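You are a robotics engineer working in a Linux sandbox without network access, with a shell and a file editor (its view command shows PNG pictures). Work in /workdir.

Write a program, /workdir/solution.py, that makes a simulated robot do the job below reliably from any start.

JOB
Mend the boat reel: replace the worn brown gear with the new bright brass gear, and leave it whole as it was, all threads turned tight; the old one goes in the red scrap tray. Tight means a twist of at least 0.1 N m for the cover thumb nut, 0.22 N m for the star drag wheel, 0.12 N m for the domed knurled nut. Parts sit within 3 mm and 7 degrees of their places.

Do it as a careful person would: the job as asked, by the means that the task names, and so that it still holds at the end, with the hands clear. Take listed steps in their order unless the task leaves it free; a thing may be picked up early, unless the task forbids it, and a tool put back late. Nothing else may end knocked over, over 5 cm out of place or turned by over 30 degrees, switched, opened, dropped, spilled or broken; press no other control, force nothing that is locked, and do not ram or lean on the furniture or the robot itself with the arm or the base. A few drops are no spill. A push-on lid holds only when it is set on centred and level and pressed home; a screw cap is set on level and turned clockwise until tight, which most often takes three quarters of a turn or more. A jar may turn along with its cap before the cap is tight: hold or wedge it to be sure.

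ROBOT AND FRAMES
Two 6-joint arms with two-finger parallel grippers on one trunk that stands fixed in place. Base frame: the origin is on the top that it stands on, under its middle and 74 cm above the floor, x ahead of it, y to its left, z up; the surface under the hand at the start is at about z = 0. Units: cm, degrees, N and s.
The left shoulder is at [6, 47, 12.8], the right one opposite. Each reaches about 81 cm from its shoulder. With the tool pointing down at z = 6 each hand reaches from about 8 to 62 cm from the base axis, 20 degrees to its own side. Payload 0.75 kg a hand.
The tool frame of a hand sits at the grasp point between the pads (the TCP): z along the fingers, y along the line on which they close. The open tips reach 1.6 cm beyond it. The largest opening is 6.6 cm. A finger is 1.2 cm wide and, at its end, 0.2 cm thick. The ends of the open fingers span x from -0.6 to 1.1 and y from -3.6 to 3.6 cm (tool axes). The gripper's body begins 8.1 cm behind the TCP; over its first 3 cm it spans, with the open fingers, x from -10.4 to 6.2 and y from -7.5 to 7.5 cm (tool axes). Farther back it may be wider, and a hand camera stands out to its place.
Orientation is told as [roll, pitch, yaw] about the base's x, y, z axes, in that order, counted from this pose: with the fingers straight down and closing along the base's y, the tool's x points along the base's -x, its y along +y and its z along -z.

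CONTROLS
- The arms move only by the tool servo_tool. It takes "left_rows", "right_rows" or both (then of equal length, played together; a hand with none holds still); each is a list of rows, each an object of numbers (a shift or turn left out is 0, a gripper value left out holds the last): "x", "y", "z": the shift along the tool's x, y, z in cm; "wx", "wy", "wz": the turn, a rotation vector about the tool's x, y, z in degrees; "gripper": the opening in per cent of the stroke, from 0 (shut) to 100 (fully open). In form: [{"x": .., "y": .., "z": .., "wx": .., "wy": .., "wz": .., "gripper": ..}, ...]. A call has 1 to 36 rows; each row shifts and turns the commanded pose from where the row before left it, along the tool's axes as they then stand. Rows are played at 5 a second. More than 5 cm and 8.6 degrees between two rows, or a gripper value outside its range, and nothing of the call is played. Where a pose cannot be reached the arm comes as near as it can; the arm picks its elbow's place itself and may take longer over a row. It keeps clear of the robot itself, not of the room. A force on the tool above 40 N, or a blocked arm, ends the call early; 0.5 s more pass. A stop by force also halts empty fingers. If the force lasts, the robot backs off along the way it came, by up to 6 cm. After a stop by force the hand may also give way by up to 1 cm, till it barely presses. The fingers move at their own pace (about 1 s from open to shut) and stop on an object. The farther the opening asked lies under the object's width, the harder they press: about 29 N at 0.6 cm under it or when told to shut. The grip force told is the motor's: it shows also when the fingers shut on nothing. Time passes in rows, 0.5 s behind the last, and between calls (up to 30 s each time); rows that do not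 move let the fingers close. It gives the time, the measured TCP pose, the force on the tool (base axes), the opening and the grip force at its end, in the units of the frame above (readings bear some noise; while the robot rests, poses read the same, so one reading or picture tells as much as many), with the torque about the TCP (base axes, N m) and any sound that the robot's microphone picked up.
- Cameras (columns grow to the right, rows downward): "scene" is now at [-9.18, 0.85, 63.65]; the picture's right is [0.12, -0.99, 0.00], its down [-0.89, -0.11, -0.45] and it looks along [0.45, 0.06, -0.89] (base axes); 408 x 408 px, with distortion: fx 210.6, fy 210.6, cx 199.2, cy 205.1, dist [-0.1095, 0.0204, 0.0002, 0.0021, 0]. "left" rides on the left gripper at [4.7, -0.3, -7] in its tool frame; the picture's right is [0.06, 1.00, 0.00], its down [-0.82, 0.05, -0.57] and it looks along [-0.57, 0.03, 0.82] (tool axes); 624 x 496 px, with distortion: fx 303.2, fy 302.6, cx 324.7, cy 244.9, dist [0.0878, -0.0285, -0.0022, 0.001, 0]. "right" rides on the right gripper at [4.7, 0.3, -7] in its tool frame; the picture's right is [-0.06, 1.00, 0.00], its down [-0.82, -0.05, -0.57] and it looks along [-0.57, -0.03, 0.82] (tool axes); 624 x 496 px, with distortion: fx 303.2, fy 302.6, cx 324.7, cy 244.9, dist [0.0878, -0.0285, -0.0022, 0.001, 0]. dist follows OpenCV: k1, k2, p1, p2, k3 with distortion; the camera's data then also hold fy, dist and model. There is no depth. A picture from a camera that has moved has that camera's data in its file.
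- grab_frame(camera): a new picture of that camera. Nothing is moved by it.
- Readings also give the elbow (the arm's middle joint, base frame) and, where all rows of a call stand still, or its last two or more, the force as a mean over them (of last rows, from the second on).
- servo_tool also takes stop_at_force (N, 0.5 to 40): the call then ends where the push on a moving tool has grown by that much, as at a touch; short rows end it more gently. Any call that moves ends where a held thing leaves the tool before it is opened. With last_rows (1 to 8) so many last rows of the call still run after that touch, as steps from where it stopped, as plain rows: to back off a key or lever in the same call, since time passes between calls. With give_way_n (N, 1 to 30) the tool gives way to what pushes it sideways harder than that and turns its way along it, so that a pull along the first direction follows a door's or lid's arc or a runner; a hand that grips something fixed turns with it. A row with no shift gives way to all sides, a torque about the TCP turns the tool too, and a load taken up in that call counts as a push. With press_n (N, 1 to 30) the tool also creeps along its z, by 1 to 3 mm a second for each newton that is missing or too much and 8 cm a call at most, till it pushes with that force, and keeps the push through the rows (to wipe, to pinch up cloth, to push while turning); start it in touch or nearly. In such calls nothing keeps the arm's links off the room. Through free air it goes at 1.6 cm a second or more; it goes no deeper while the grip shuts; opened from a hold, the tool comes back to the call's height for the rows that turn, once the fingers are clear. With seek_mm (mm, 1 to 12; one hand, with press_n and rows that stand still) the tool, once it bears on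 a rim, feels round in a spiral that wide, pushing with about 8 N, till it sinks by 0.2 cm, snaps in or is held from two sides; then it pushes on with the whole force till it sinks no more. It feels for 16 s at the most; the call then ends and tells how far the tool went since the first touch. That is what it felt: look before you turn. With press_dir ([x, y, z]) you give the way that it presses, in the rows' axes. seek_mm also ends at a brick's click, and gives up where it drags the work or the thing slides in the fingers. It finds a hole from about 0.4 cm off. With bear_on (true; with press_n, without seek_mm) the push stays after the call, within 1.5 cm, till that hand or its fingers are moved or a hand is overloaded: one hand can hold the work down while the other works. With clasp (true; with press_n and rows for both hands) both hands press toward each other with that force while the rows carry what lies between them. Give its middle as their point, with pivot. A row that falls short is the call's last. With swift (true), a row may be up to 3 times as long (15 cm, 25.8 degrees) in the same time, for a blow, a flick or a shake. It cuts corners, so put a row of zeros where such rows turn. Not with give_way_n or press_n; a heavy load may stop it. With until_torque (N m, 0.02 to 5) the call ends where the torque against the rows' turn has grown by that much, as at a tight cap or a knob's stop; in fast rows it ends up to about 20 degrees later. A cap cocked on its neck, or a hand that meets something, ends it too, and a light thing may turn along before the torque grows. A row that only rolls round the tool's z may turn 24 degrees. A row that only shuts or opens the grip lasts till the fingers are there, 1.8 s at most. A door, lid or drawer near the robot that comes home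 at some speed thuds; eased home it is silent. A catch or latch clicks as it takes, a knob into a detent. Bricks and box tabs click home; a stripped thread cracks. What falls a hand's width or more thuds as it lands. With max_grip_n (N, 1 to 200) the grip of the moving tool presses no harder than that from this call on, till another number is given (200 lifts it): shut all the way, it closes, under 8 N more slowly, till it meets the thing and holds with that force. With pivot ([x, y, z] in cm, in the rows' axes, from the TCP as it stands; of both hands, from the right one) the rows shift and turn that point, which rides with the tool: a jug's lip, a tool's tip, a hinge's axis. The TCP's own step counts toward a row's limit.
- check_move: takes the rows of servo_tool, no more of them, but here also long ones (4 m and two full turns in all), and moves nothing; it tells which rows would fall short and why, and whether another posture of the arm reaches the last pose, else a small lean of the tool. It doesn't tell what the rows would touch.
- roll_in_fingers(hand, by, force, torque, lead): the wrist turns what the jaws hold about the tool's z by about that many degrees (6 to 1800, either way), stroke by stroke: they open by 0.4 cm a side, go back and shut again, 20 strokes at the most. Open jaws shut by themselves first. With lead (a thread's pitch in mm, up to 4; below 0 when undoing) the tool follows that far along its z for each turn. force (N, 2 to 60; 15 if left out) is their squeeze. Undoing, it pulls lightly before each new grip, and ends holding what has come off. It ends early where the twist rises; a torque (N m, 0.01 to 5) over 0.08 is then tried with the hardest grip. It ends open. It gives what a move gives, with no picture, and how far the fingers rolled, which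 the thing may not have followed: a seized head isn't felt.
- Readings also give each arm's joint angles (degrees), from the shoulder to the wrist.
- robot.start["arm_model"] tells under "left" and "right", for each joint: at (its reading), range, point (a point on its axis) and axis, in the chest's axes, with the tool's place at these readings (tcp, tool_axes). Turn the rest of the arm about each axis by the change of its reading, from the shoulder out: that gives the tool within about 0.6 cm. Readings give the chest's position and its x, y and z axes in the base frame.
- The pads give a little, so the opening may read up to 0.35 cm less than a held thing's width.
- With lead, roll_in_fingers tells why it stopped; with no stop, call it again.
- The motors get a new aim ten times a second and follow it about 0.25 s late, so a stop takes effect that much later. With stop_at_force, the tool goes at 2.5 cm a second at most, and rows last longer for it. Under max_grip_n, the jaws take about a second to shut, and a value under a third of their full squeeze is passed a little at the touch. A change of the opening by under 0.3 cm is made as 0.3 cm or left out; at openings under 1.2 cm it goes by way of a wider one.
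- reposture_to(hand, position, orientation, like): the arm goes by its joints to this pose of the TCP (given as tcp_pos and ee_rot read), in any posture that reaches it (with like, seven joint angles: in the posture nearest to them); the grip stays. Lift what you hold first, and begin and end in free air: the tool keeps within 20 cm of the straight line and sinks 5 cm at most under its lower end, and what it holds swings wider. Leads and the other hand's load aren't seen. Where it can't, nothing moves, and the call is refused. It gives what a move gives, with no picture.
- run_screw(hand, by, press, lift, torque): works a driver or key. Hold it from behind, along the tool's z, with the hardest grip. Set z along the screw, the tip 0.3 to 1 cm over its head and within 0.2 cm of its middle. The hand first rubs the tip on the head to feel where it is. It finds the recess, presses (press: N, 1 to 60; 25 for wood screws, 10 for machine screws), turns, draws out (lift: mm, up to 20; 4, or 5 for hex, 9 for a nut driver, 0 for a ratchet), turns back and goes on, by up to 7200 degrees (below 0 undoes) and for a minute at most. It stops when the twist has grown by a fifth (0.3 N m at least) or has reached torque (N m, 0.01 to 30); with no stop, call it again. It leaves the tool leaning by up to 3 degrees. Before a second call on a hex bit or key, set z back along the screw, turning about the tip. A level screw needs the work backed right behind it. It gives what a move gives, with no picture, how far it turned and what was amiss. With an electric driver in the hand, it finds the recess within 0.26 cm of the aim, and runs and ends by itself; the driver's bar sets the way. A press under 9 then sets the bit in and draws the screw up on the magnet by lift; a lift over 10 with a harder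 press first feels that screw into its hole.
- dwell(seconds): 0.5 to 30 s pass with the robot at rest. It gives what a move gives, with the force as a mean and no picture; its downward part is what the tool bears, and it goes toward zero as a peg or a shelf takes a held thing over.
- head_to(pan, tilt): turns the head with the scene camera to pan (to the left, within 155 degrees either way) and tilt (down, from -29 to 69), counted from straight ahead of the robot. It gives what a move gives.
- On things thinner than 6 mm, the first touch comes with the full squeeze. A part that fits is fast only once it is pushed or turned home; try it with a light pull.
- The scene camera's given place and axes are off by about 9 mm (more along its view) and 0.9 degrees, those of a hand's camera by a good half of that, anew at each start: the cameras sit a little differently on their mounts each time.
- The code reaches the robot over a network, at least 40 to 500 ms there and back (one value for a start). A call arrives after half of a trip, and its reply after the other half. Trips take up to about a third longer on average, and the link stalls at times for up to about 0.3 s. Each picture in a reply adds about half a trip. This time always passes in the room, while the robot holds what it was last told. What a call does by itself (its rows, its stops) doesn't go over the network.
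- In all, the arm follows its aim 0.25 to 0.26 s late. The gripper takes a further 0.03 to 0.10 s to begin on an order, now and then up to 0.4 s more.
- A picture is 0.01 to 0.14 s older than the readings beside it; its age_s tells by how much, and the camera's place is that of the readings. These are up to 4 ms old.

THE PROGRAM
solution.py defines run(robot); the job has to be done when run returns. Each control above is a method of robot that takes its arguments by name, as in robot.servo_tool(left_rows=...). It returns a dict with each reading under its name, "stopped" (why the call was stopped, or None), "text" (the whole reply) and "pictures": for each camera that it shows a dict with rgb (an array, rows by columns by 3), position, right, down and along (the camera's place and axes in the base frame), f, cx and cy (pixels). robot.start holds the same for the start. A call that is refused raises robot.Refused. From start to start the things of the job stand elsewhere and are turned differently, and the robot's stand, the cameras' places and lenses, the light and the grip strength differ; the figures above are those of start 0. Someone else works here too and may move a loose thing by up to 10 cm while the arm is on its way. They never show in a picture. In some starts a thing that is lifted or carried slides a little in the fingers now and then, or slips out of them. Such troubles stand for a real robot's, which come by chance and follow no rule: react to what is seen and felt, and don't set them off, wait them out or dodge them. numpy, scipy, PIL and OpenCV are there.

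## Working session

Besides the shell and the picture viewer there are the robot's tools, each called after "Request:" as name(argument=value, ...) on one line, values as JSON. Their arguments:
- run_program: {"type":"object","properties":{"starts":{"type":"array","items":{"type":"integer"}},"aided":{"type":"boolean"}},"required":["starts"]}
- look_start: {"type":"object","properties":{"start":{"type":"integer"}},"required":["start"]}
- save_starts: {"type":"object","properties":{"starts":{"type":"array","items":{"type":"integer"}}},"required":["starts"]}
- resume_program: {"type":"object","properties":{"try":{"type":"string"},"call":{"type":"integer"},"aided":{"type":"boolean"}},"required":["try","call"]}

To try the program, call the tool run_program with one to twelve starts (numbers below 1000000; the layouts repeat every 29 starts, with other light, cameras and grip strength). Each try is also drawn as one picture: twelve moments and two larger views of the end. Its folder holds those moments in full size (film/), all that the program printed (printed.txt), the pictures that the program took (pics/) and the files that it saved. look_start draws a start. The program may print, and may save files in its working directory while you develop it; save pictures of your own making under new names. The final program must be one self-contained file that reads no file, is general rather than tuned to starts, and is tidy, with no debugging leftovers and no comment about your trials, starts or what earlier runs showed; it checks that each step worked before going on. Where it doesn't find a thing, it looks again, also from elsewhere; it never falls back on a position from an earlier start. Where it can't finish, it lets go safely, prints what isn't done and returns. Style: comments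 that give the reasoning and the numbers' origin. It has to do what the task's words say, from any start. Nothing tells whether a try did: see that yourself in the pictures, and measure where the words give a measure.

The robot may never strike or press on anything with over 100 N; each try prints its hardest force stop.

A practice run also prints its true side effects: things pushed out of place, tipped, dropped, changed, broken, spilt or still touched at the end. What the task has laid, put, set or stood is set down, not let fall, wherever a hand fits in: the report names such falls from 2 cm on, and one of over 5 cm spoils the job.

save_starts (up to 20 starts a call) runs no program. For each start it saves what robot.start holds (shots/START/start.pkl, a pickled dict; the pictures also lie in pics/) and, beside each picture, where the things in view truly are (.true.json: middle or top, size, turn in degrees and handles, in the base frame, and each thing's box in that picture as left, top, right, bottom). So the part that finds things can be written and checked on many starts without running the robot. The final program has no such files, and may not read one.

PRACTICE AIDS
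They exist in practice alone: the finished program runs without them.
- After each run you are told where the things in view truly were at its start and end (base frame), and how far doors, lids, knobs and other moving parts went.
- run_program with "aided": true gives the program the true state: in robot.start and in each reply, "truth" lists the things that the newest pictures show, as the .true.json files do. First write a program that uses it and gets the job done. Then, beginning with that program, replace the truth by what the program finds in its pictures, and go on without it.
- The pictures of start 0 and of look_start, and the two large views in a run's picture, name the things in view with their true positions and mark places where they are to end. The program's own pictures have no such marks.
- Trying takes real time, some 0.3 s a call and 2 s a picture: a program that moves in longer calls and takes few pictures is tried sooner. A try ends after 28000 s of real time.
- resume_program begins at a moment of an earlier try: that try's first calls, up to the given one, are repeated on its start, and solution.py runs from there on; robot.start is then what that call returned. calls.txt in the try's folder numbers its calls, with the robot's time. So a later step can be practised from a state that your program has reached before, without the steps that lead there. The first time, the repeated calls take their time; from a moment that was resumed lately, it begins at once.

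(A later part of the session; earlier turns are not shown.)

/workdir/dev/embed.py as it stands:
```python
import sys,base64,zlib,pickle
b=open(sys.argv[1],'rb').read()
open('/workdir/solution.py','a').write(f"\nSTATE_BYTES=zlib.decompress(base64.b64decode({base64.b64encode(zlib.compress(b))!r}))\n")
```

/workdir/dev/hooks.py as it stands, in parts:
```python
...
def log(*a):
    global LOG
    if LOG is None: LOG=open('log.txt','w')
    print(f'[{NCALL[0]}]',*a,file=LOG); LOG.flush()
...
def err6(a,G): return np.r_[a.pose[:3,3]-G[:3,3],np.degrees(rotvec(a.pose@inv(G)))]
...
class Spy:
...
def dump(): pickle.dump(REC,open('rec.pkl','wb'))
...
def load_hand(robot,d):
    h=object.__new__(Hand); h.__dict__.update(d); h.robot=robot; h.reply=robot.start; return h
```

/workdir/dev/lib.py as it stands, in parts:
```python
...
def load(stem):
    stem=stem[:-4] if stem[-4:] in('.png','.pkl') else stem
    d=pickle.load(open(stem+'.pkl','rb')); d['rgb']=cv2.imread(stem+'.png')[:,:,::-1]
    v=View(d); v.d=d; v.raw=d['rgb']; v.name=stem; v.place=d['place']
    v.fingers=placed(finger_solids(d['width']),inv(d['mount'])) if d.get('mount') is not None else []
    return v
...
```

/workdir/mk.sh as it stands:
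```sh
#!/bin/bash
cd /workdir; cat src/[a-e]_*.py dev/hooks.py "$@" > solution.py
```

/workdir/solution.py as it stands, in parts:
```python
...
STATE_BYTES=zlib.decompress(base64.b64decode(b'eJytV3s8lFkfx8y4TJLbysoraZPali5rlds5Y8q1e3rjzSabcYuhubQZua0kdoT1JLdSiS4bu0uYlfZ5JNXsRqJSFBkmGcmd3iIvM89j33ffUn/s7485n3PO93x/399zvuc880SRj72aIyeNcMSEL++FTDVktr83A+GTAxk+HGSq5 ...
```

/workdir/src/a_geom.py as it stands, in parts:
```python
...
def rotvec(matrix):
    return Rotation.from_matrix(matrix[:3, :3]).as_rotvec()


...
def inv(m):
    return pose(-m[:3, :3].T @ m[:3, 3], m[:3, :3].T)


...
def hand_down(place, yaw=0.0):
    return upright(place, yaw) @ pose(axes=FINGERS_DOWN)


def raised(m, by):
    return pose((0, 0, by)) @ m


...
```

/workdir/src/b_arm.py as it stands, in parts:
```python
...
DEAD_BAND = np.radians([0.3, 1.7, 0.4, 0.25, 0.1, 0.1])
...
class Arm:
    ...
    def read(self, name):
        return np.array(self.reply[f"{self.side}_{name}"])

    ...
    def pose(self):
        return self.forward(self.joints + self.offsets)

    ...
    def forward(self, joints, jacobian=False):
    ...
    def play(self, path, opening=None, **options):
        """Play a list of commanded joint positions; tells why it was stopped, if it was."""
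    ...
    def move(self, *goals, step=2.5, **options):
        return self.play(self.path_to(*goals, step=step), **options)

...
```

```bash
cd /workdir && grep -v -e ' part ' -e settle -e lifted -e shut runs/025_start3/log.txt | sed "s/, ('cover thu', \[18.3.*//" | cut -c1-150; cat runs/025_start3/printed.txt | tail
```

```text
[556] inhand p0556 0.82 [ 0.    0.01 -0.01 -0.08  0.02  0.  ] now [-0.    0.01 -1.72 -0.14  0.12 60.18]
[556] reel p0556 0.94 [-0.01  0.06 -0.01 -0.05  0.05  0.02]
[559] inhand p0559 0.75 [-0.    0.    0.    0.03  0.06  0.  ] now [-0.01  0.01 -1.71 -0.14  0.19 60.18]
[559] reel p0559 0.94 [ 0.02  0.01  0.03 -0.   -0.04  0.06]
[559] [ 0.1  -0.05  7.7 ] [('worn brow', [22.1, -0.3, 17.2], -101.0, 0)]
[560]   down 0.35 [-0.01 -0.06  7.18] [  8.5 -22.8   5.1] 2.2 [ 0.07 -0.11]
[561]   down 0.2 [-0.01 -0.04  7.06] [  7.6 -21.3   4.1] 1.7 [ 0.46 -0.01]
[562]   down 0.2 [-0.11  0.09  6.81] [  7.2 -23.1   3.9] 1.1 [0.14 0.01]
[563]   down 0 [-0.   -0.02  6.77] [-0.6 -2.2 -3. ] -3.1 [ 0.25 -0.38]
[564]   down 0.2 [ 0.   -0.02  6.77] [ 0.8 -5.   2.1] 1.2 [ 0.35 -0.35]
[565]   down 0.2 [0.01 0.03 6.77] [-1.5  2.9 -1.7] -0.9 [ 0.13 -0.31]
[566]   down 0.2 [0.03 0.03 6.75] [ 3.2 -8.3  5.1] 3.7 [ 0.13 -0.32]
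[567]   down 0.2 [0.04 0.09 6.74] [-2.9 12.3 -3.1] -1.4 [ 0.29 -0.17]
[567] BLOCKED
[568] [('worn brow', [22.1, -0.2, 16.3], -101.0, 0)]
[570] open t 687.3 [ 0.03  0.08 17.24] tilt [ 0.4  -0.08] yaw -71.2 F [ 2.9 -7.7  2.2] Tz -0.02 w 5.19 0.1
[573] [('worn brow', [22.0, -0.3, 9.6], -101.0, 0)]
[592] inhand p0592 0.77 [-0.02  0.07  0.04  0.46  0.23  0.11] now [ 0.59 -0.02 -2.17 -0.01  0.71 89.8 ]
[592] reel p0592 1.0 [-0.03 -0.02  0.   -0.05  0.12 -0.1 ]
[595] inhand p0595 0.74 [-0.02  0.    0.01 -0.04  0.26 -0.08] now [ 0.59 -0.04 -2.16 -0.24  0.89 89.72]
[595] reel p0595 0.98 [ 0.02  0.   -0.01 -0.04  0.05  0.01]
[595] [-0.06  0.01  4.14] [('gear case', [22.0, 1.0, 14.0], -90.0, 1)]
[596]   down 0.35 [0.06 0.05 3.96] [ 2.  -2.4  5.7] 5.1 [ 0.6  -0.65]
[597]   down 0.35 [ 0.06 -0.04  3.7 ] [ 1.7 -3.   5.1] 4.4 [ 0.6  -0.73]
[598]   down 0.35 [-0.04  0.07  3.35] [ 1.1 -3.   5. ] 4.4 [ 0.52 -0.33]
[599]   down 0.2 [-0.01  0.03  3.17] [ 1.8 -4.6  5.7] 5.1 [ 0.51 -0.43]
[600]   down 0.2 [-0.01 -0.01  3.  ] [ 0.3 -3.8  5.6] 5.0 [ 0.51 -0.43]
[601]   down 0.2 [ 0.   -0.04  2.57] [ 1.7 -6.5  4.5] 3.9 [ 0.41 -0.63]
[602]   down 0.2 [-0.02  0.04  2.23] [ 3.  -8.3  4.4] 3.9 [ 0.41 -0.63]
[603]   down 0.35 [0.02 0.05 2.01] [ 2.1 -3.   5.4] 4.9 [ 0.61 -0.64]
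[604]   down 0.35 [-0.   -0.02  1.75] [ 1.3 -3.2  5.8] 5.2 [ 0.7  -0.74]
[605]   down 0.35 [0.   0.03 1.2 ] [-1.2  1.3  3.8] 3.2 [ 0.53 -0.23]
[606]   down 0.35 [-0.05 -0.04  0.87] [ 3.3 -7.7  4.7] 4.4 [ 0.22 -0.52]
[607]   down 0.35 [-0.01  0.05  0.33] [ 3.9 -9.1  3.7] 3.5 [ 0.63 -0.44]
[608]   down 0.2 [-0.07  0.03  0.32] [-1.1  1.8  0. ] 0.3 [ 0.42 -0.53]
[609]   down 0.2 [-0.06  0.04  0.08] [  2.6 -11.1   6.5] 6.2 [ 0.52 -0.62]
[610]   down 0.2 [-0.05  0.03  0.06] [  3.8 -11.2  12.8] 12.4 [ 0.52 -0.62]
[611]   down 0.2 [-0.05  0.01  0.05] [  4.7 -12.3  15.8] 15.2 [ 0.61 -0.93]
[612]   down 0.2 [-0.05  0.01  0.06] [ 1.9 -2.6 12.7] 12.0 [ 0.61 -0.93]
[613]   down 0.2 [-0.05  0.01  0.04] [-5.2 16.3  3. ] 2.8 [ 0.52 -0.62]
[613] BLOCKED
[614] [('gear case', [22.0, 1.0, 9.9], -90.0, 0)]
[616] open t 729.8 [ 0.03  0.6  10.6 ] tilt [ 1.02 -0.39] yaw -89.8 F [ 2.3 -4.4  4.4] Tz 0.05 w 6.6 0.0
[619] [('gear case', [22.0, 1.0, 9.9], -90.0, 0)]
[639] inhand p0639 0.5 [ 0.02  0.   -0.04 -0.19 -0.16  0.  ] now [ 0.06  0.01 -2.99 -0.02 -0.52 30.09]
[639] reel p0639 0.88 [ 0.02  0.04 -0.03 -0.01 -0.21  0.03]
[642] inhand p0642 0.59 [ 0.01 -0.   -0.02 -0.05  0.06  0.  ] now [ 0.07  0.01 -3.01 -0.09 -0.48 30.09]
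[642] reel p0642 0.89 [-0.05 -0.02  0.01 -0.    0.02  0.  ]
[642] [0.09 0.06 5.94] [('white spa', [22.1, -0.2, 17.4], -95.0, 0)]
[643]   down 0.35 [-0.01  0.02  5.52] [  7.1 -18.7   4. ] 1.3 [-0.27 -0.  ]
[644]   down 0.2 [0.01 0.   5.52] [  3.6 -10.8   4.7] 2.8 [0.15 0.01]
[645]   down 0.2 [-0.05  0.08  5.52] [-5.2 13.4 -6. ] -4.0 [-0.12  0.24]
[646]   down 0.2 [-0.06  0.07  5.53] [-4.6 13.5 -3.2] -1.8 [-0.12  0.24]
[647]   down 0.2 [-0.02  0.03  5.43] [-6.3 15.1 -4.7] -3.3 [-0.1   0.14]
[647] BLOCKED
[648] [('white spa', [22.0, -0.3, 16.9], -96.0, 0)]
[650] open t 764.5 [ 0.01 -0.01 18.72] tilt [-0.21  0.27] yaw -71.1 F [ 0.   1.4 -2.3] Tz -0.01 w 2.86 0.2
[653] [('white spa', [22.0, -0.3, 11.5], -98.0, 0)]
[653] CHECKPOINT sleeve
[672] inhand p0672 0.0 [0. 0. 0. 0. 0. 0.] now [-0.06  0.   -1.74  0.3   0.08 45.2 ]
[672] reel p0672 0.83 [-0.01 -0.21  0.07  0.38  0.36  0.19]
[675] inhand p0675 0.0 [0. 0. 0. 0. 0. 0.] now [-0.06  0.   -1.74  0.3   0.08 45.2 ]
[675] reel p0675 0.78 [-0.    0.05 -0.01 -0.01  0.06  0.  ]
[675] [ 0.05 -0.    1.79] [('cover thu', [33.0, 25.2, 0.7], -161.0, 0)
[676]   down 0.35 [ 0.06 -0.05  1.55] [ 1.5 -2.6  5.9] 5.3 [-0.08  0.38]
[677]   down 0.35 [-0.17  0.05  1.24] [ 1.5 -2.8  4.9] 4.3 [-0.26  0.7 ]
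[678]   down 0 [ 0.01 -0.02  1.11] [ 1.1 -4.6  5.1] 4.4 [-0.29  0.19]
[679]   down 0.2 [0.1  0.04 0.92] [ 2.8 -2.6  5.5] 5.0 [0.02 0.37]
[680]   down 0 [-0.02 -0.    0.77] [-4.  10.9 -0.4] -0.1 [-0.07  0.48]
[681]   down 0.2 [ 0.   -0.05  0.66] [ 1.7 -6.7  8.5] 7.9 [0.02 0.27]
[682]   down 0.2 [-0.   -0.04  0.65] [0.8 0.5 5.4] 5.7 [-0.29  0.2 ]
[683]   down 0.2 [-0.   -0.04  0.65] [  3.5 -10.3  15.9] 15.1 [-0.29  0.2 ]
[684]   down 0.2 [-0.   -0.04  0.66] [ 2.1 -7.1 16.1] 15.8 [0.12 0.37]
[685]   down 0.2 [ 0.   -0.05  0.65] [ 4.3 -9.6 20. ] 19.2 [-0.11 -0.02]
[685] BLOCKED
[686] [('cover thu', [33.0, 25.2, 0.7], -161.0, 0)
[687] OFF (0.1, 0)
[688]   down 0 [0.13 0.   1.14] [  5.7 -13.6   4.2] 3.4 [-0.16  0.68]
[689]   down 0.2 [ 0.11 -0.01  0.89] [  5.4 -14.4   2.4] 1.7 [-0.26  0.59]
[690]   down 0.2 [ 0.11 -0.02  0.67] [  5.9 -16.4   5.9] 5.1 [-0.18  0.39]
[691]   down 0.2 [ 0.1  -0.01  0.67] [  6.8 -15.    7. ] 6.2 [0.   0.07]
[692]   down 0.2 [ 0.1  -0.02  0.67] [ 2.7 -6.3 10.3] 9.9 [-0.01 -0.03]
[693]   down 0.2 [ 0.1  -0.02  0.67] [-0.2  1.9  7.7] 8.1 [-0.01 -0.03]
[694]   down 0.2 [ 0.1  -0.02  0.68] [-5.4 11.4  2.3] 3.1 [-0.01 -0.03]
[694] BLOCKED
[695] [('cover thu', [33.0, 25.2, 0.7], -161.0, 0)
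[696] OFF (-0.15, 0)
[697]   down 0 [-0.18 -0.05  1.29] [ 4.2 -8.7  1.1] 0.3 [-0.56  0.61]
[698]   down 0.2 [-0.16 -0.13  1.02] [  7.2 -15.1   3.8] 3.0 [-0.29  0.3 ]
[699]   down 0 [-0.04  0.    0.65] [  6.9 -18.3   3.1] 2.4 [0.13 0.57]
[700]   down 0.2 [-0.04  0.    0.65] [  6.2 -15.6   1.7] 1.4 [0.13 0.57]
[701]   down 0.2 [-0.05  0.    0.64] [  8.9 -17.7   5.2] 4.6 [-0.21 -0.11]
[702]   down 0.2 [-0.07  0.01  0.65] [0.7 2.1 1.9] 2.7 [0.31 0.15]
[703]   down 0.2 [-0.1   0.02  0.64] [-1.   3.5  3.5] 3.9 [-0.2  -0.01]
[703] BLOCKED
[704] [('cover thu', [33.0, 25.2, 0.7], -161.0, 0)
[705] OFF (0, 0.2)
[706]   down 0.2 [-0.09  0.05  1.19] [  6.1 -14.    3.4] 2.6 [-0.16  0.58]
[707]   down 0 [-0.17  0.12  1.08] [  5.2 -15.1   1.8] 1.5 [-0.35  0.7 ]
[708]   down 0 [0.08 0.18 0.97] [  7.  -17.4   1.8] 1.0 [-0.36  0.6 ]
[709]   down 0.2 [-0.04  0.2   0.69] [  8.  -17.9   2. ] 1.2 [0.03 0.47]
[710]   down 0.2 [-0.05  0.2   0.64] [  5.6 -16.1   5.7] 5.0 [-0.11 -0.12]
[711]   down 0.2 [-0.02  0.33  0.66] [-5.6 13.1 -1.7] -1.3 [-0.09  0.18]
[712]   down 0.2 [0.01 0.32 0.66] [-6.2 16.9 -0.3] 0.1 [-0.07  0.38]
[713]   down 0.2 [0.04 0.14 0.65] [-7.5 19.1  1.1] 1.5 [-0.16  0.59]
[713] BLOCKED
[714] [('cover thu', [33.0, 25.2, 0.7], -161.0, 0)
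[715] OFF (0, 0)
[716]   down 0.2 [ 0.13 -0.08  1.18] [  6.6 -14.4   2.4] 1.6 [0.12 0.26]
[717]   down 0 [ 0.06 -0.03  1.17] [ 4.5 -8.4 -0.1] 0.4 [0.03 0.57]
[718]   down 0.2 [-0.05 -0.02  1.02] [  5.2 -13.8   2.9] 2.1 [-0.18  0.49]
[719]   down 0.2 [-0.01 -0.06  0.98] [  5.8 -13.9   4.6] 3.9 [-0.38  0.29]
[720]   down 0.2 [ 0.09 -0.01  0.89] [  5.9 -12.    3.6] 3.1 [-0.19  0.29]
[721]   down 0.2 [0.08 0.07 0.67] [  7.2 -15.6   7.9] 7.2 [-0.09  0.18]
[722]   down 0.2 [0.08 0.07 0.68] [ 2.9 -0.6  9.6] 9.3 [0.22 0.26]
[723]   down 0.2 [0.08 0.07 0.68] [0.  6.3 6.1] 5.9 [0.12 0.26]
[724]   down 0.2 [0.08 0.07 0.68] [-4.5 16.5  3.1] 3.7 [-0.17  0.48]
[725]   down 0.2 [0.08 0.07 0.68] [ 2.6  3.2 14.2] 13.3 [-0.17  0.49]
[725] BLOCKED
[726] [('cover thu', [33.0, 25.2, 0.7], -161.0, 0)
[727] CHECKPOINT nut
[728]    >> servo_tool {'until_torque': 0.08} stopped in row 13 (left hand): the torque grew by the amount asked; the commanded pose is now the measur
[728] spun 0 t 836.7 [ 1.57  4.73 12.82] tilt [-0.7   1.48] yaw 166.2 F [-2.8  6.7 -3.5] Tz -0.01 w 0.0 25.0
[729] [('cover thu', [33.0, 25.2, 0.7], -161.0, 0)
[732]   grip t 844.8 [ 1.36  4.87 12.91] tilt [-0.74  1.52] yaw -133.7 F [-4.3  7.5 -2.6] Tz -0.01 w 0.0 24.6
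[733] tight 0.1 t 850.6 [ 1.45  4.77 13.07] tilt [-0.52  1.32] yaw 176.6 F [-4.6 12.3 -3.4] Tz 0.05 w 0.0 25.4
[734] [('cover thu', [33.0, 25.2, 0.7], -161.0, 0)
[737]   grip t 854.5 [ 1.47  4.69 13.08] tilt [-0.63  1.02] yaw -123.8 F [-1.9  5.3 -1.1] Tz -0.01 w 0.0 25.1
[738] tight 0.15 t 860.3 [ 1.47  4.76 13.09] tilt [-0.67  1.28] yaw -173.7 F [-4.3 10.6 -3.4] Tz -0.02 w 0.0 24.8
[739] [('cover thu', [33.0, 25.2, 0.7], -161.0, 0)
[742]   grip t 864.0 [ 1.52  4.64 13.07] tilt [-0.46  0.92] yaw -113.5 F [ 1.2 -3.9  2.9] Tz 0.01 w 0.0 25.5
[743] tight 0.2 t 869.8 [ 1.5   4.74 13.07] tilt [-0.5   1.22] yaw -163.4 F [-1.1  4.5 -1.1] Tz 0.05 w 0.0 25.4
[744] [('cover thu', [33.0, 25.2, 0.7], -161.0, 0)
[747]   grip t 873.7 [ 1.48  4.66 13.06] tilt [-0.56  0.92] yaw -103.6 F [ 0.9 -1.6  1.3] Tz 0.0 w 0.0 25.0
[748] tight 0.25 t 879.3 [ 1.51  4.64 13.05] tilt [-0.47  0.89] yaw -153.3 F [ 2.6 -4.4  3.1] Tz 0.06 w 0.0 25.1
[749] [('cover thu', [33.0, 25.2, 0.7], -161.0, 0)
[751] open t 881.5 [ 1.54  4.62 13.05] tilt [-0.47  0.89] yaw -153.3 F [ 1.8 -4.   2.5] Tz 0.0 w 2.99 0.0
[754] [('cover thu', [33.0, 25.2, 0.7], -161.0, 0)
```

```bash
cd /workdir && cat > dev/r1.py <<'E'
exec(open('/workdir/dev/lib.py').read())
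R=pickle.load(open(sys.argv[1]+'/rec.pkl','rb'))
for r in R:
    if int(sys.argv[2])<=r['n']<=int(sys.argv[3]):
        print(r['n'],len(r['path']),'dA',np.degrees(r['path'][-1]-r['a0'])[:4],'dq',np.degrees(r['q']-r['q0'])[:4],'A-q',np.degrees(r['path'][-1]-r['q'])[:4],'tau',r['tau'][:4])
E
python3 dev/r1.py runs/025_start3 557 567; python3 dev/r1.py runs/025_start3 608 613;python3 dev/r1.py runs/025_start3 689 703; echo; python3 dev/r1.py runs/024_start3 632 648
```

```text
557 1 dA [-0.07 -1.08  2.65 -0.4 ] dq [-0.21 -0.93  2.58 -0.09] A-q [-0.15 -2.28  0.37  0.32] tau [ 0.53 -0.92 -5.89  0.14]
558 1 dA [ 0.44 -0.23  0.97 -0.06] dq [-0.01 -0.06  0.43  0.01] A-q [ 0.3  -2.46  0.92  0.24] tau [ 0.   -1.06 -5.7  -0.04]
560 1 dA [ 0.15 -0.27  1.12 -0.14] dq [ 0.12 -0.13  1.21  0.  ] A-q [ 0.33 -2.6   0.82  0.1 ] tau [-0.35 -1.08 -5.67 -0.19]
561 1 dA [ 0.03 -0.19  0.7  -0.14] dq [ 0.17 -0.11  0.42 -0.4 ] A-q [ 0.19 -2.68  1.1   0.36] tau [-0.18 -0.83 -5.24 -0.08]
562 1 dA [-0.44 -0.1   0.54  0.51] dq [-0.08 -0.31  0.98  0.3 ] A-q [-0.18 -2.47  0.66  0.57] tau [ 0.32 -0.55 -5.39 -0.01]
563 1 dA [-0.07  1.03 -0.74 -0.19] dq [-0.08 -0.04  0.14  0.02] A-q [-0.16 -1.4  -0.22  0.36] tau [0.59 1.54 0.51 0.33]
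564 1 dA [ 0.07  0.89  0.09 -0.11] dq [ 0.04 -0.    0.01 -0.1 ] A-q [-0.13 -0.51 -0.13  0.35] tau [ 0.43 -0.61 -1.35  0.14]
565 1 dA [-0.1   0.22  0.06  0.23] dq [-0.12 -0.01  0.01  0.2 ] A-q [-0.11 -0.28 -0.08  0.38] tau [0.21 0.43 0.84 0.02]
566 1 dA [ 0.39  0.23 -0.01 -0.38] dq [-0.02  0.01  0.02  0.  ] A-q [ 0.31 -0.06 -0.12  0.  ] tau [-0.22 -1.84 -2.89 -0.05]
567 1 dA [ 0.12  0.22  0.08 -0.15] dq [ 0.06 -0.04  0.09 -0.2 ] A-q [ 0.36  0.2  -0.13  0.05] tau [-0.58  0.72  3.03 -0.09]
608 1 dA [-0.29  0.05  0.38  0.39] dq [-0.03 -0.02  0.05  0.22] A-q [-0.03 -0.46  0.39  0.37] tau [ 0.26 -0.13  0.35  0.02]
609 1 dA [ 0.2   0.11  0.35 -0.34] dq [ 0.02 -0.02  0.5  -0.06] A-q [ 0.15 -0.33  0.25  0.1 ] tau [ 0.56 -3.06 -4.44  0.24]
610 1 dA [ 0.05  0.6   0.18 -0.02] dq [-0.01  0.03 -0.02 -0.  ] A-q [0.21 0.23 0.45 0.07] tau [ 0.02 -6.15 -6.39  0.22]
611 1 dA [ 0.05  0.13  0.18 -0.02] dq [-0.   -0.2   0.38  0.01] A-q [0.26 0.56 0.24 0.04] tau [-0.33 -7.51 -7.5   0.05]
612 1 dA [ 0.02  0.38 -0.65 -0.04] dq [-0.   -0.   -0.01  0.  ] A-q [ 0.27  0.95 -0.4   0.  ] tau [-0.57 -5.95 -4.18  0.  ]
613 1 dA [ 0.02  0.38 -0.25 -0.04] dq [ 0.01  0.25 -0.41 -0.01] A-q [ 0.28  1.07 -0.24 -0.02] tau [-0.31 -1.4   3.2   0.01]
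689 1 dA [-0.01 -0.17  0.65  0.37] dq [-0.03  0.05  0.4   0.13] A-q [-0.01 -1.67  0.87  0.34] tau [ 0.24 -0.79 -4.21  0.05]
690 1 dA [ 0.09 -0.14  0.61 -0.08] dq [ 0.01 -0.1   0.58 -0.  ] A-q [ 0.07 -1.72  0.9   0.27] tau [ 0.43 -2.41 -5.73  0.21]
691 1 dA [ 0.05  0.15  0.34 -0.07] dq [ 0.02 -0.28  0.45 -0.05] A-q [ 0.09 -1.28  0.78  0.24] tau [-0.25 -2.94 -5.85 -0.04]
692 1 dA [-0.08  1.57 -0.51  0.16] dq [-0.02 -0.06  0.1   0.05] A-q [0.04 0.35 0.17 0.35] tau [-0.03 -4.67 -4.6  -0.16]
693 1 dA [ 0.02  0.38 -0.21 -0.07] dq [0. 0. 0. 0.] A-q [ 0.05  0.73 -0.04  0.28] tau [-0.26 -3.83 -2.03 -0.1 ]
694 1 dA [ 0.02  0.38 -0.21 -0.07] dq [ 0.   -0.   -0.01  0.  ] A-q [ 0.07  1.11 -0.24  0.21] tau [ 0.26 -1.45  2.11  0.2 ]
696 4 dA [ 0.31 -0.6  -2.17 -0.07] dq [ 0.15  0.31 -1.66 -0.09] A-q [ 0.23  0.2  -0.75  0.23] tau [-0.22  1.69  5.07 -0.05]
697 1 dA [ 0.13 -1.48  0.99  0.3 ] dq [ 0.05 -0.03  0.04  0.37] A-q [ 0.31 -1.25  0.2   0.16] tau [-0.25 -0.16 -2.39 -0.11]
698 1 dA [ 0.08 -0.29  0.84 -0.54] dq [ 0.08 -0.06  0.62 -0.13] A-q [ 0.31 -1.47  0.42 -0.25] tau [-0.41 -1.43 -4.95 -0.13]
699 1 dA [ 0.   -0.2   0.32 -0.15] dq [ 0.04  0.03  0.67 -0.5 ] A-q [ 0.27 -1.71  0.08  0.1 ] tau [ 0.35 -1.13 -5.49  0.12]
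700 1 dA [-0.17 -0.05  0.47  0.6 ] dq [0. 0. 0. 0.] A-q [ 0.1  -1.76  0.54  0.7 ] tau [ 0.17 -0.64 -4.55 -0.11]
701 1 dA [-0.16 -0.05  0.47  0.35] dq [-0.26 -0.38  0.62  0.59] A-q [ 0.19 -1.43  0.39  0.46] tau [-0.64 -2.14 -6.22 -0.46]
702 1 dA [ 0.52  1.68 -0.54 -0.49] dq [ 0.28 -0.   -0.01 -0.59] A-q [ 0.43  0.25 -0.14  0.56] tau [-0.68 -1.29 -0.54 -0.2 ]
703 1 dA [-0.3   0.36 -0.14  0.6 ] dq [-0.21 -0.02  0.04  0.54] A-q [ 0.35  0.63 -0.32  0.62] tau [-0.17 -1.85 -0.33 -0.23]

632 2 dA [ 0.   -0.03  0.63 -0.  ] dq [-0.08 -0.06  0.12 -0.04] A-q [ 0.27 -0.27  0.46  0.1 ] tau [0.56 0.26 1.45 0.36]
633 2 dA [ 0.   -0.02  0.61 -0.  ] dq [ 0.02 -0.    0.37 -0.06] A-q [ 0.25 -0.29  0.71  0.15] tau [ 0.12 -2.66 -2.71  0.1 ]
634 2 dA [ 0.   -0.02  0.6   0.  ] dq [-0.04  0.03  0.28  0.04] A-q [ 0.3  -0.34  1.03  0.12] tau [ 0.47 -2.24 -2.56  0.25]
635 2 dA [ 0.   -0.01  0.59  0.  ] dq [ 0.03 -0.04  0.36 -0.02] A-q [ 0.26 -0.31  1.26  0.14] tau [ 0.63 -2.67 -2.45  0.35]
636 2 dA [ 0.   -0.    0.58  0.  ] dq [-0.01 -0.02  0.69  0.  ] A-q [ 0.27 -0.29  1.14  0.13] tau [-0.17 -2.04 -2.24 -0.02]
637 2 dA [0.   0.   0.57 0.  ] dq [-0.01  0.13  0.15  0.  ] A-q [ 0.29 -0.42  1.56  0.13] tau [ 0.22 -2.43 -2.14  0.18]
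638 2 dA [0.   0.01 0.55 0.  ] dq [ 0.01 -0.12  0.95 -0.  ] A-q [ 0.28 -0.29  1.16  0.14] tau [ 0.4  -2.65 -2.28  0.19]
639 2 dA [0.   0.02 0.54 0.  ] dq [-0.07  0.03  0.5  -0.04] A-q [ 0.35 -0.3   1.2   0.17] tau [ 0.08 -2.09 -1.59  0.09]
640 2 dA [0.   0.03 0.53 0.  ] dq [0.   0.05 0.73 0.06] A-q [ 0.34 -0.33  1.01  0.12] tau [ 0.08 -2.3  -2.73  0.1 ]
641 2 dA [0.   0.03 0.52 0.  ] dq [-0.01 -0.04  0.39 -0.02] A-q [ 0.35 -0.26  1.14  0.14] tau [ 0.51 -2.36 -2.17  0.27]
642 2 dA [0.   0.04 0.51 0.  ] dq [ 0.    0.02  0.43 -0.  ] A-q [ 0.35 -0.24  1.22  0.14] tau [ 0.41 -2.49 -2.37  0.2 ]
643 2 dA [0.   0.05 0.5  0.  ] dq [-0.01  0.18  0.22 -0.  ] A-q [ 0.36 -0.37  1.49  0.14] tau [ 0.2  -2.4  -1.96  0.15]
644 2 dA [0.   0.05 0.49 0.  ] dq [-0.03 -0.01  0.67 -0.  ] A-q [ 0.39 -0.31  1.31  0.14] tau [ 0.28 -2.25 -2.21  0.17]
645 2 dA [0.   0.06 0.48 0.  ] dq [ 0.01 -0.03  0.54  0.04] A-q [ 0.38 -0.22  1.26  0.1 ] tau [ 0.12 -2.53 -2.12  0.14]
646 2 dA [0.   0.06 0.47 0.  ] dq [-0.02  0.14  0.37 -0.04] A-q [ 0.4  -0.3   1.36  0.14] tau [ 0.74 -2.44 -2.16  0.37]
647 2 dA [0.   0.07 0.46 0.  ] dq [-0.02  0.09  0.3   0.04] A-q [ 0.42 -0.32  1.52  0.1 ] tau [ 0.61 -2.24 -2.19  0.34]
648 2 dA [0.   0.07 0.45 0.  ] dq [ 0.01  0.07  0.48 -0.  ] A-q [ 0.41 -0.32  1.5   0.1 ] tau [-0.28 -2.63 -2.47 -0.04]
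```

```bash
cd /workdir && cat > dev/x9.py <<'E'
def nudge(a,goal,gain=1,db=DEAD_BAND,**k):
    m,jac=a.forward(a.joints+a.offsets,True); w=np.array([1,1,1,2,2,20.])
    miss=np.r_[goal[:3,3]-m[:3,3],rotvec(goal@inv(m))]*[gain,gain,1,gain,gain,gain]
    jac[:,1]=0; dq=np.linalg.lstsq(jac*w[:,None],miss*w,rcond=None)[0]
    lead=np.clip(a.pushed+4*dq,-db/2,db/2); lead[1]=0
    r=a.play([a.aim+dq+lead-a.pushed],**k); a.pushed=lead; return r
def run(robot):
    robot=Spy(robot); S=pickle.loads(STATE_BYTES); NCALL[0]=S['n']; a=load_hand(robot,S['a'])
    for name,f in [('move',lambda g:a.move(g)),('n1',lambda g:nudge(a,g)),('n.5',lambda g:nudge(a,g,.5)),('n1 nodb',lambda g:nudge(a,g,1,DEAD_BAND*[0,1,1,0,0,0])),('n.5 nodb',lambda g:nudge(a,g,.5,DEAD_BAND*[0,1,1,0,0,0]))]:
        E=[]
        for rep in range(4):
            G=hand_down([22,-.3+4*(rep%2),19.5],-70+60*rep); a.move(G); a.move(raised(G,-1)); a.move(raised(G,-1.5))
            for i in range(12):
                g=G.copy(); g[2,3]=a.pose[2,3]-.2; f(g); E.append(err6(a,g))
        E=np.array(E); log(name,'mean',E.mean(0),'sd',E.std(0),'lat pct',np.percentile(np.hypot(*E[:,:2].T),[50,80,95,100]),'maxtilt',np.abs(E[:,3:5]).max()); log((E[:24,2]*100).round().astype(int)); log((E[:24,1]*100).round().astype(int))
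    dump()
E
./mk.sh dev/x9.py; python3 dev/embed.py runs/023_start3/state_old.pkl
```

```text
(no output)
```

Request:
resume_program(try="023_start3", call=537, aided=true)

```text
start 3: the program crashed; ended at 834 s after 199 calls; force stops 18, the hardest at 58 N; side effects: none; picture: runs/026_start3/film.png
truly, at the start (base frame, cm): bright brass gear middle [20.4, -16.9, 1.6], turned -31.0 degrees; gear case cover middle [22.0, 1.0, 9.9], turned -90.0 degrees; twin knob handle middle [22.0, -0.3, 15.6], turned -90.0 degrees; cover thumb nut middle [24.1, 3.8, 11.3], turned -90.0 degrees; cover thumb nut middle [19.9, 3.8, 11.3], turned -90.0 degrees; star drag wheel middle [22.0, -0.5, 13.2], turned -90.0 degrees; domed knurled nut middle [22.0, -0.3, 15.3], turned -90.0 degrees; red scrap tray top [21.3, 18.0, 0.4], turned -90.0 degrees; red scrap tray middle [21.3, 18.0, 1.1], turned -90.0 degrees; yellow parts board middle [22.9, -22.3, 0.9], turned -91.0 degrees; surf reel spool middle [30.8, 38.8, 3.0], turned -90.0 degrees; leaflet middle [53.4, 1.3, 13.3], turned -92.0 degrees; clutch hood middle [20.3, 38.5, 1.7], turned -90.0 degrees; white parts board middle [27.2, 45.0, 0.8], turned -90.0 degrees; roller clutch middle [19.8, 46.2, 1.6], turned -90.0 degrees; surf reel rotor middle [30.6, 50.5, 3.7], turned -90.0 degrees
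truly, at the end (base frame, cm): bright brass gear middle [20.4, -16.9, 1.6], turned -31.0 degrees; gear case cover middle [34.3, 22.1, 1.5], turned -88.0 degrees; white spacer sleeve middle [30.6, 29.0, 1.2], turned -54.0 degrees; twin knob handle middle [11.2, 22.1, 1.7], turned -86.0 degrees; cover thumb nut middle [24.3, 29.1, 0.7], turned -150.0 degrees; cover thumb nut middle [18.3, 29.1, 0.7], turned -159.0 degrees; star drag wheel middle [11.4, 30.8, 0.5], turned 72.0 degrees; domed knurled nut middle [31.4, 14.1, 0.8], turned -156.0 degrees; worn brown gear middle [21.6, 18.3, 1.2], turned -89.0 degrees; red scrap tray top [21.3, 18.0, 0.4], turned -90.0 degrees; red scrap tray middle [21.3, 18.0, 1.1], turned -90.0 degrees; yellow parts board middle [22.9, -22.3, 0.9], turned -91.0 degrees; leaflet middle [53.4, 1.3, 13.3], turned -92.0 degrees; clutch hood middle [20.3, 38.5, 1.7], turned -90.0 degrees; surf reel spool middle [30.8, 38.8, 3.0], turned -90.0 degrees
Traceback (most recent call last):
  File "solution.py", line 709, in run
    g=G.copy(); g[2,3]=a.pose[2,3]-.2; f(g); E.append(err6(a,g))
                                       ~^^^
  File "solution.py", line 704, in <lambda>
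    for name,f in [('move',lambda g:a.move(g)),('n1',lambda g:nudge(a,g)),('n.5',lambda g:nudge(a,g,.5)),('n1 nodb',lambda g:nudge(a,g,1,DEAD_BAND*[0,1,1,0,0,0])),('n.5 nodb',lambda g:nudge(a,g,.5,DEAD_BAND*[0,1,1,0,0,0]))]:
                                                                                                                             ~~~~~^^^^^^^^^^^^^^^^^^^^^^^^^^^^^^^
  File "solution.py", line 701, in nudge
    r=a.play([a.aim+dq+lead-a.pushed],**k); a.pushed=lead; return r
  File "solution.py", line 681, in play
    q0=s.joints.copy(); a0=s.aim.copy(); r=_play(s,path,opening,**k)
                                           ~~~~~^^^^^^^^^^^^^^^^^^^^
  File "solution.py", line 182, in play
    self.take(self.robot.servo_tool(**{f"{self.side}_rows": rows}, **options))
              ~~~~~~~~~~~~~~~~~~~~~^^^^^^^^^^^^^^^^^^^^^^^^^^^^^^^^^^^^^^^^^^
  File "solution.py", line 661, in f
    r=getattr(s.r,n)(**k); NCALL[0]+=1
Refused: row 1 steps farther than a row can; nothing moved
```

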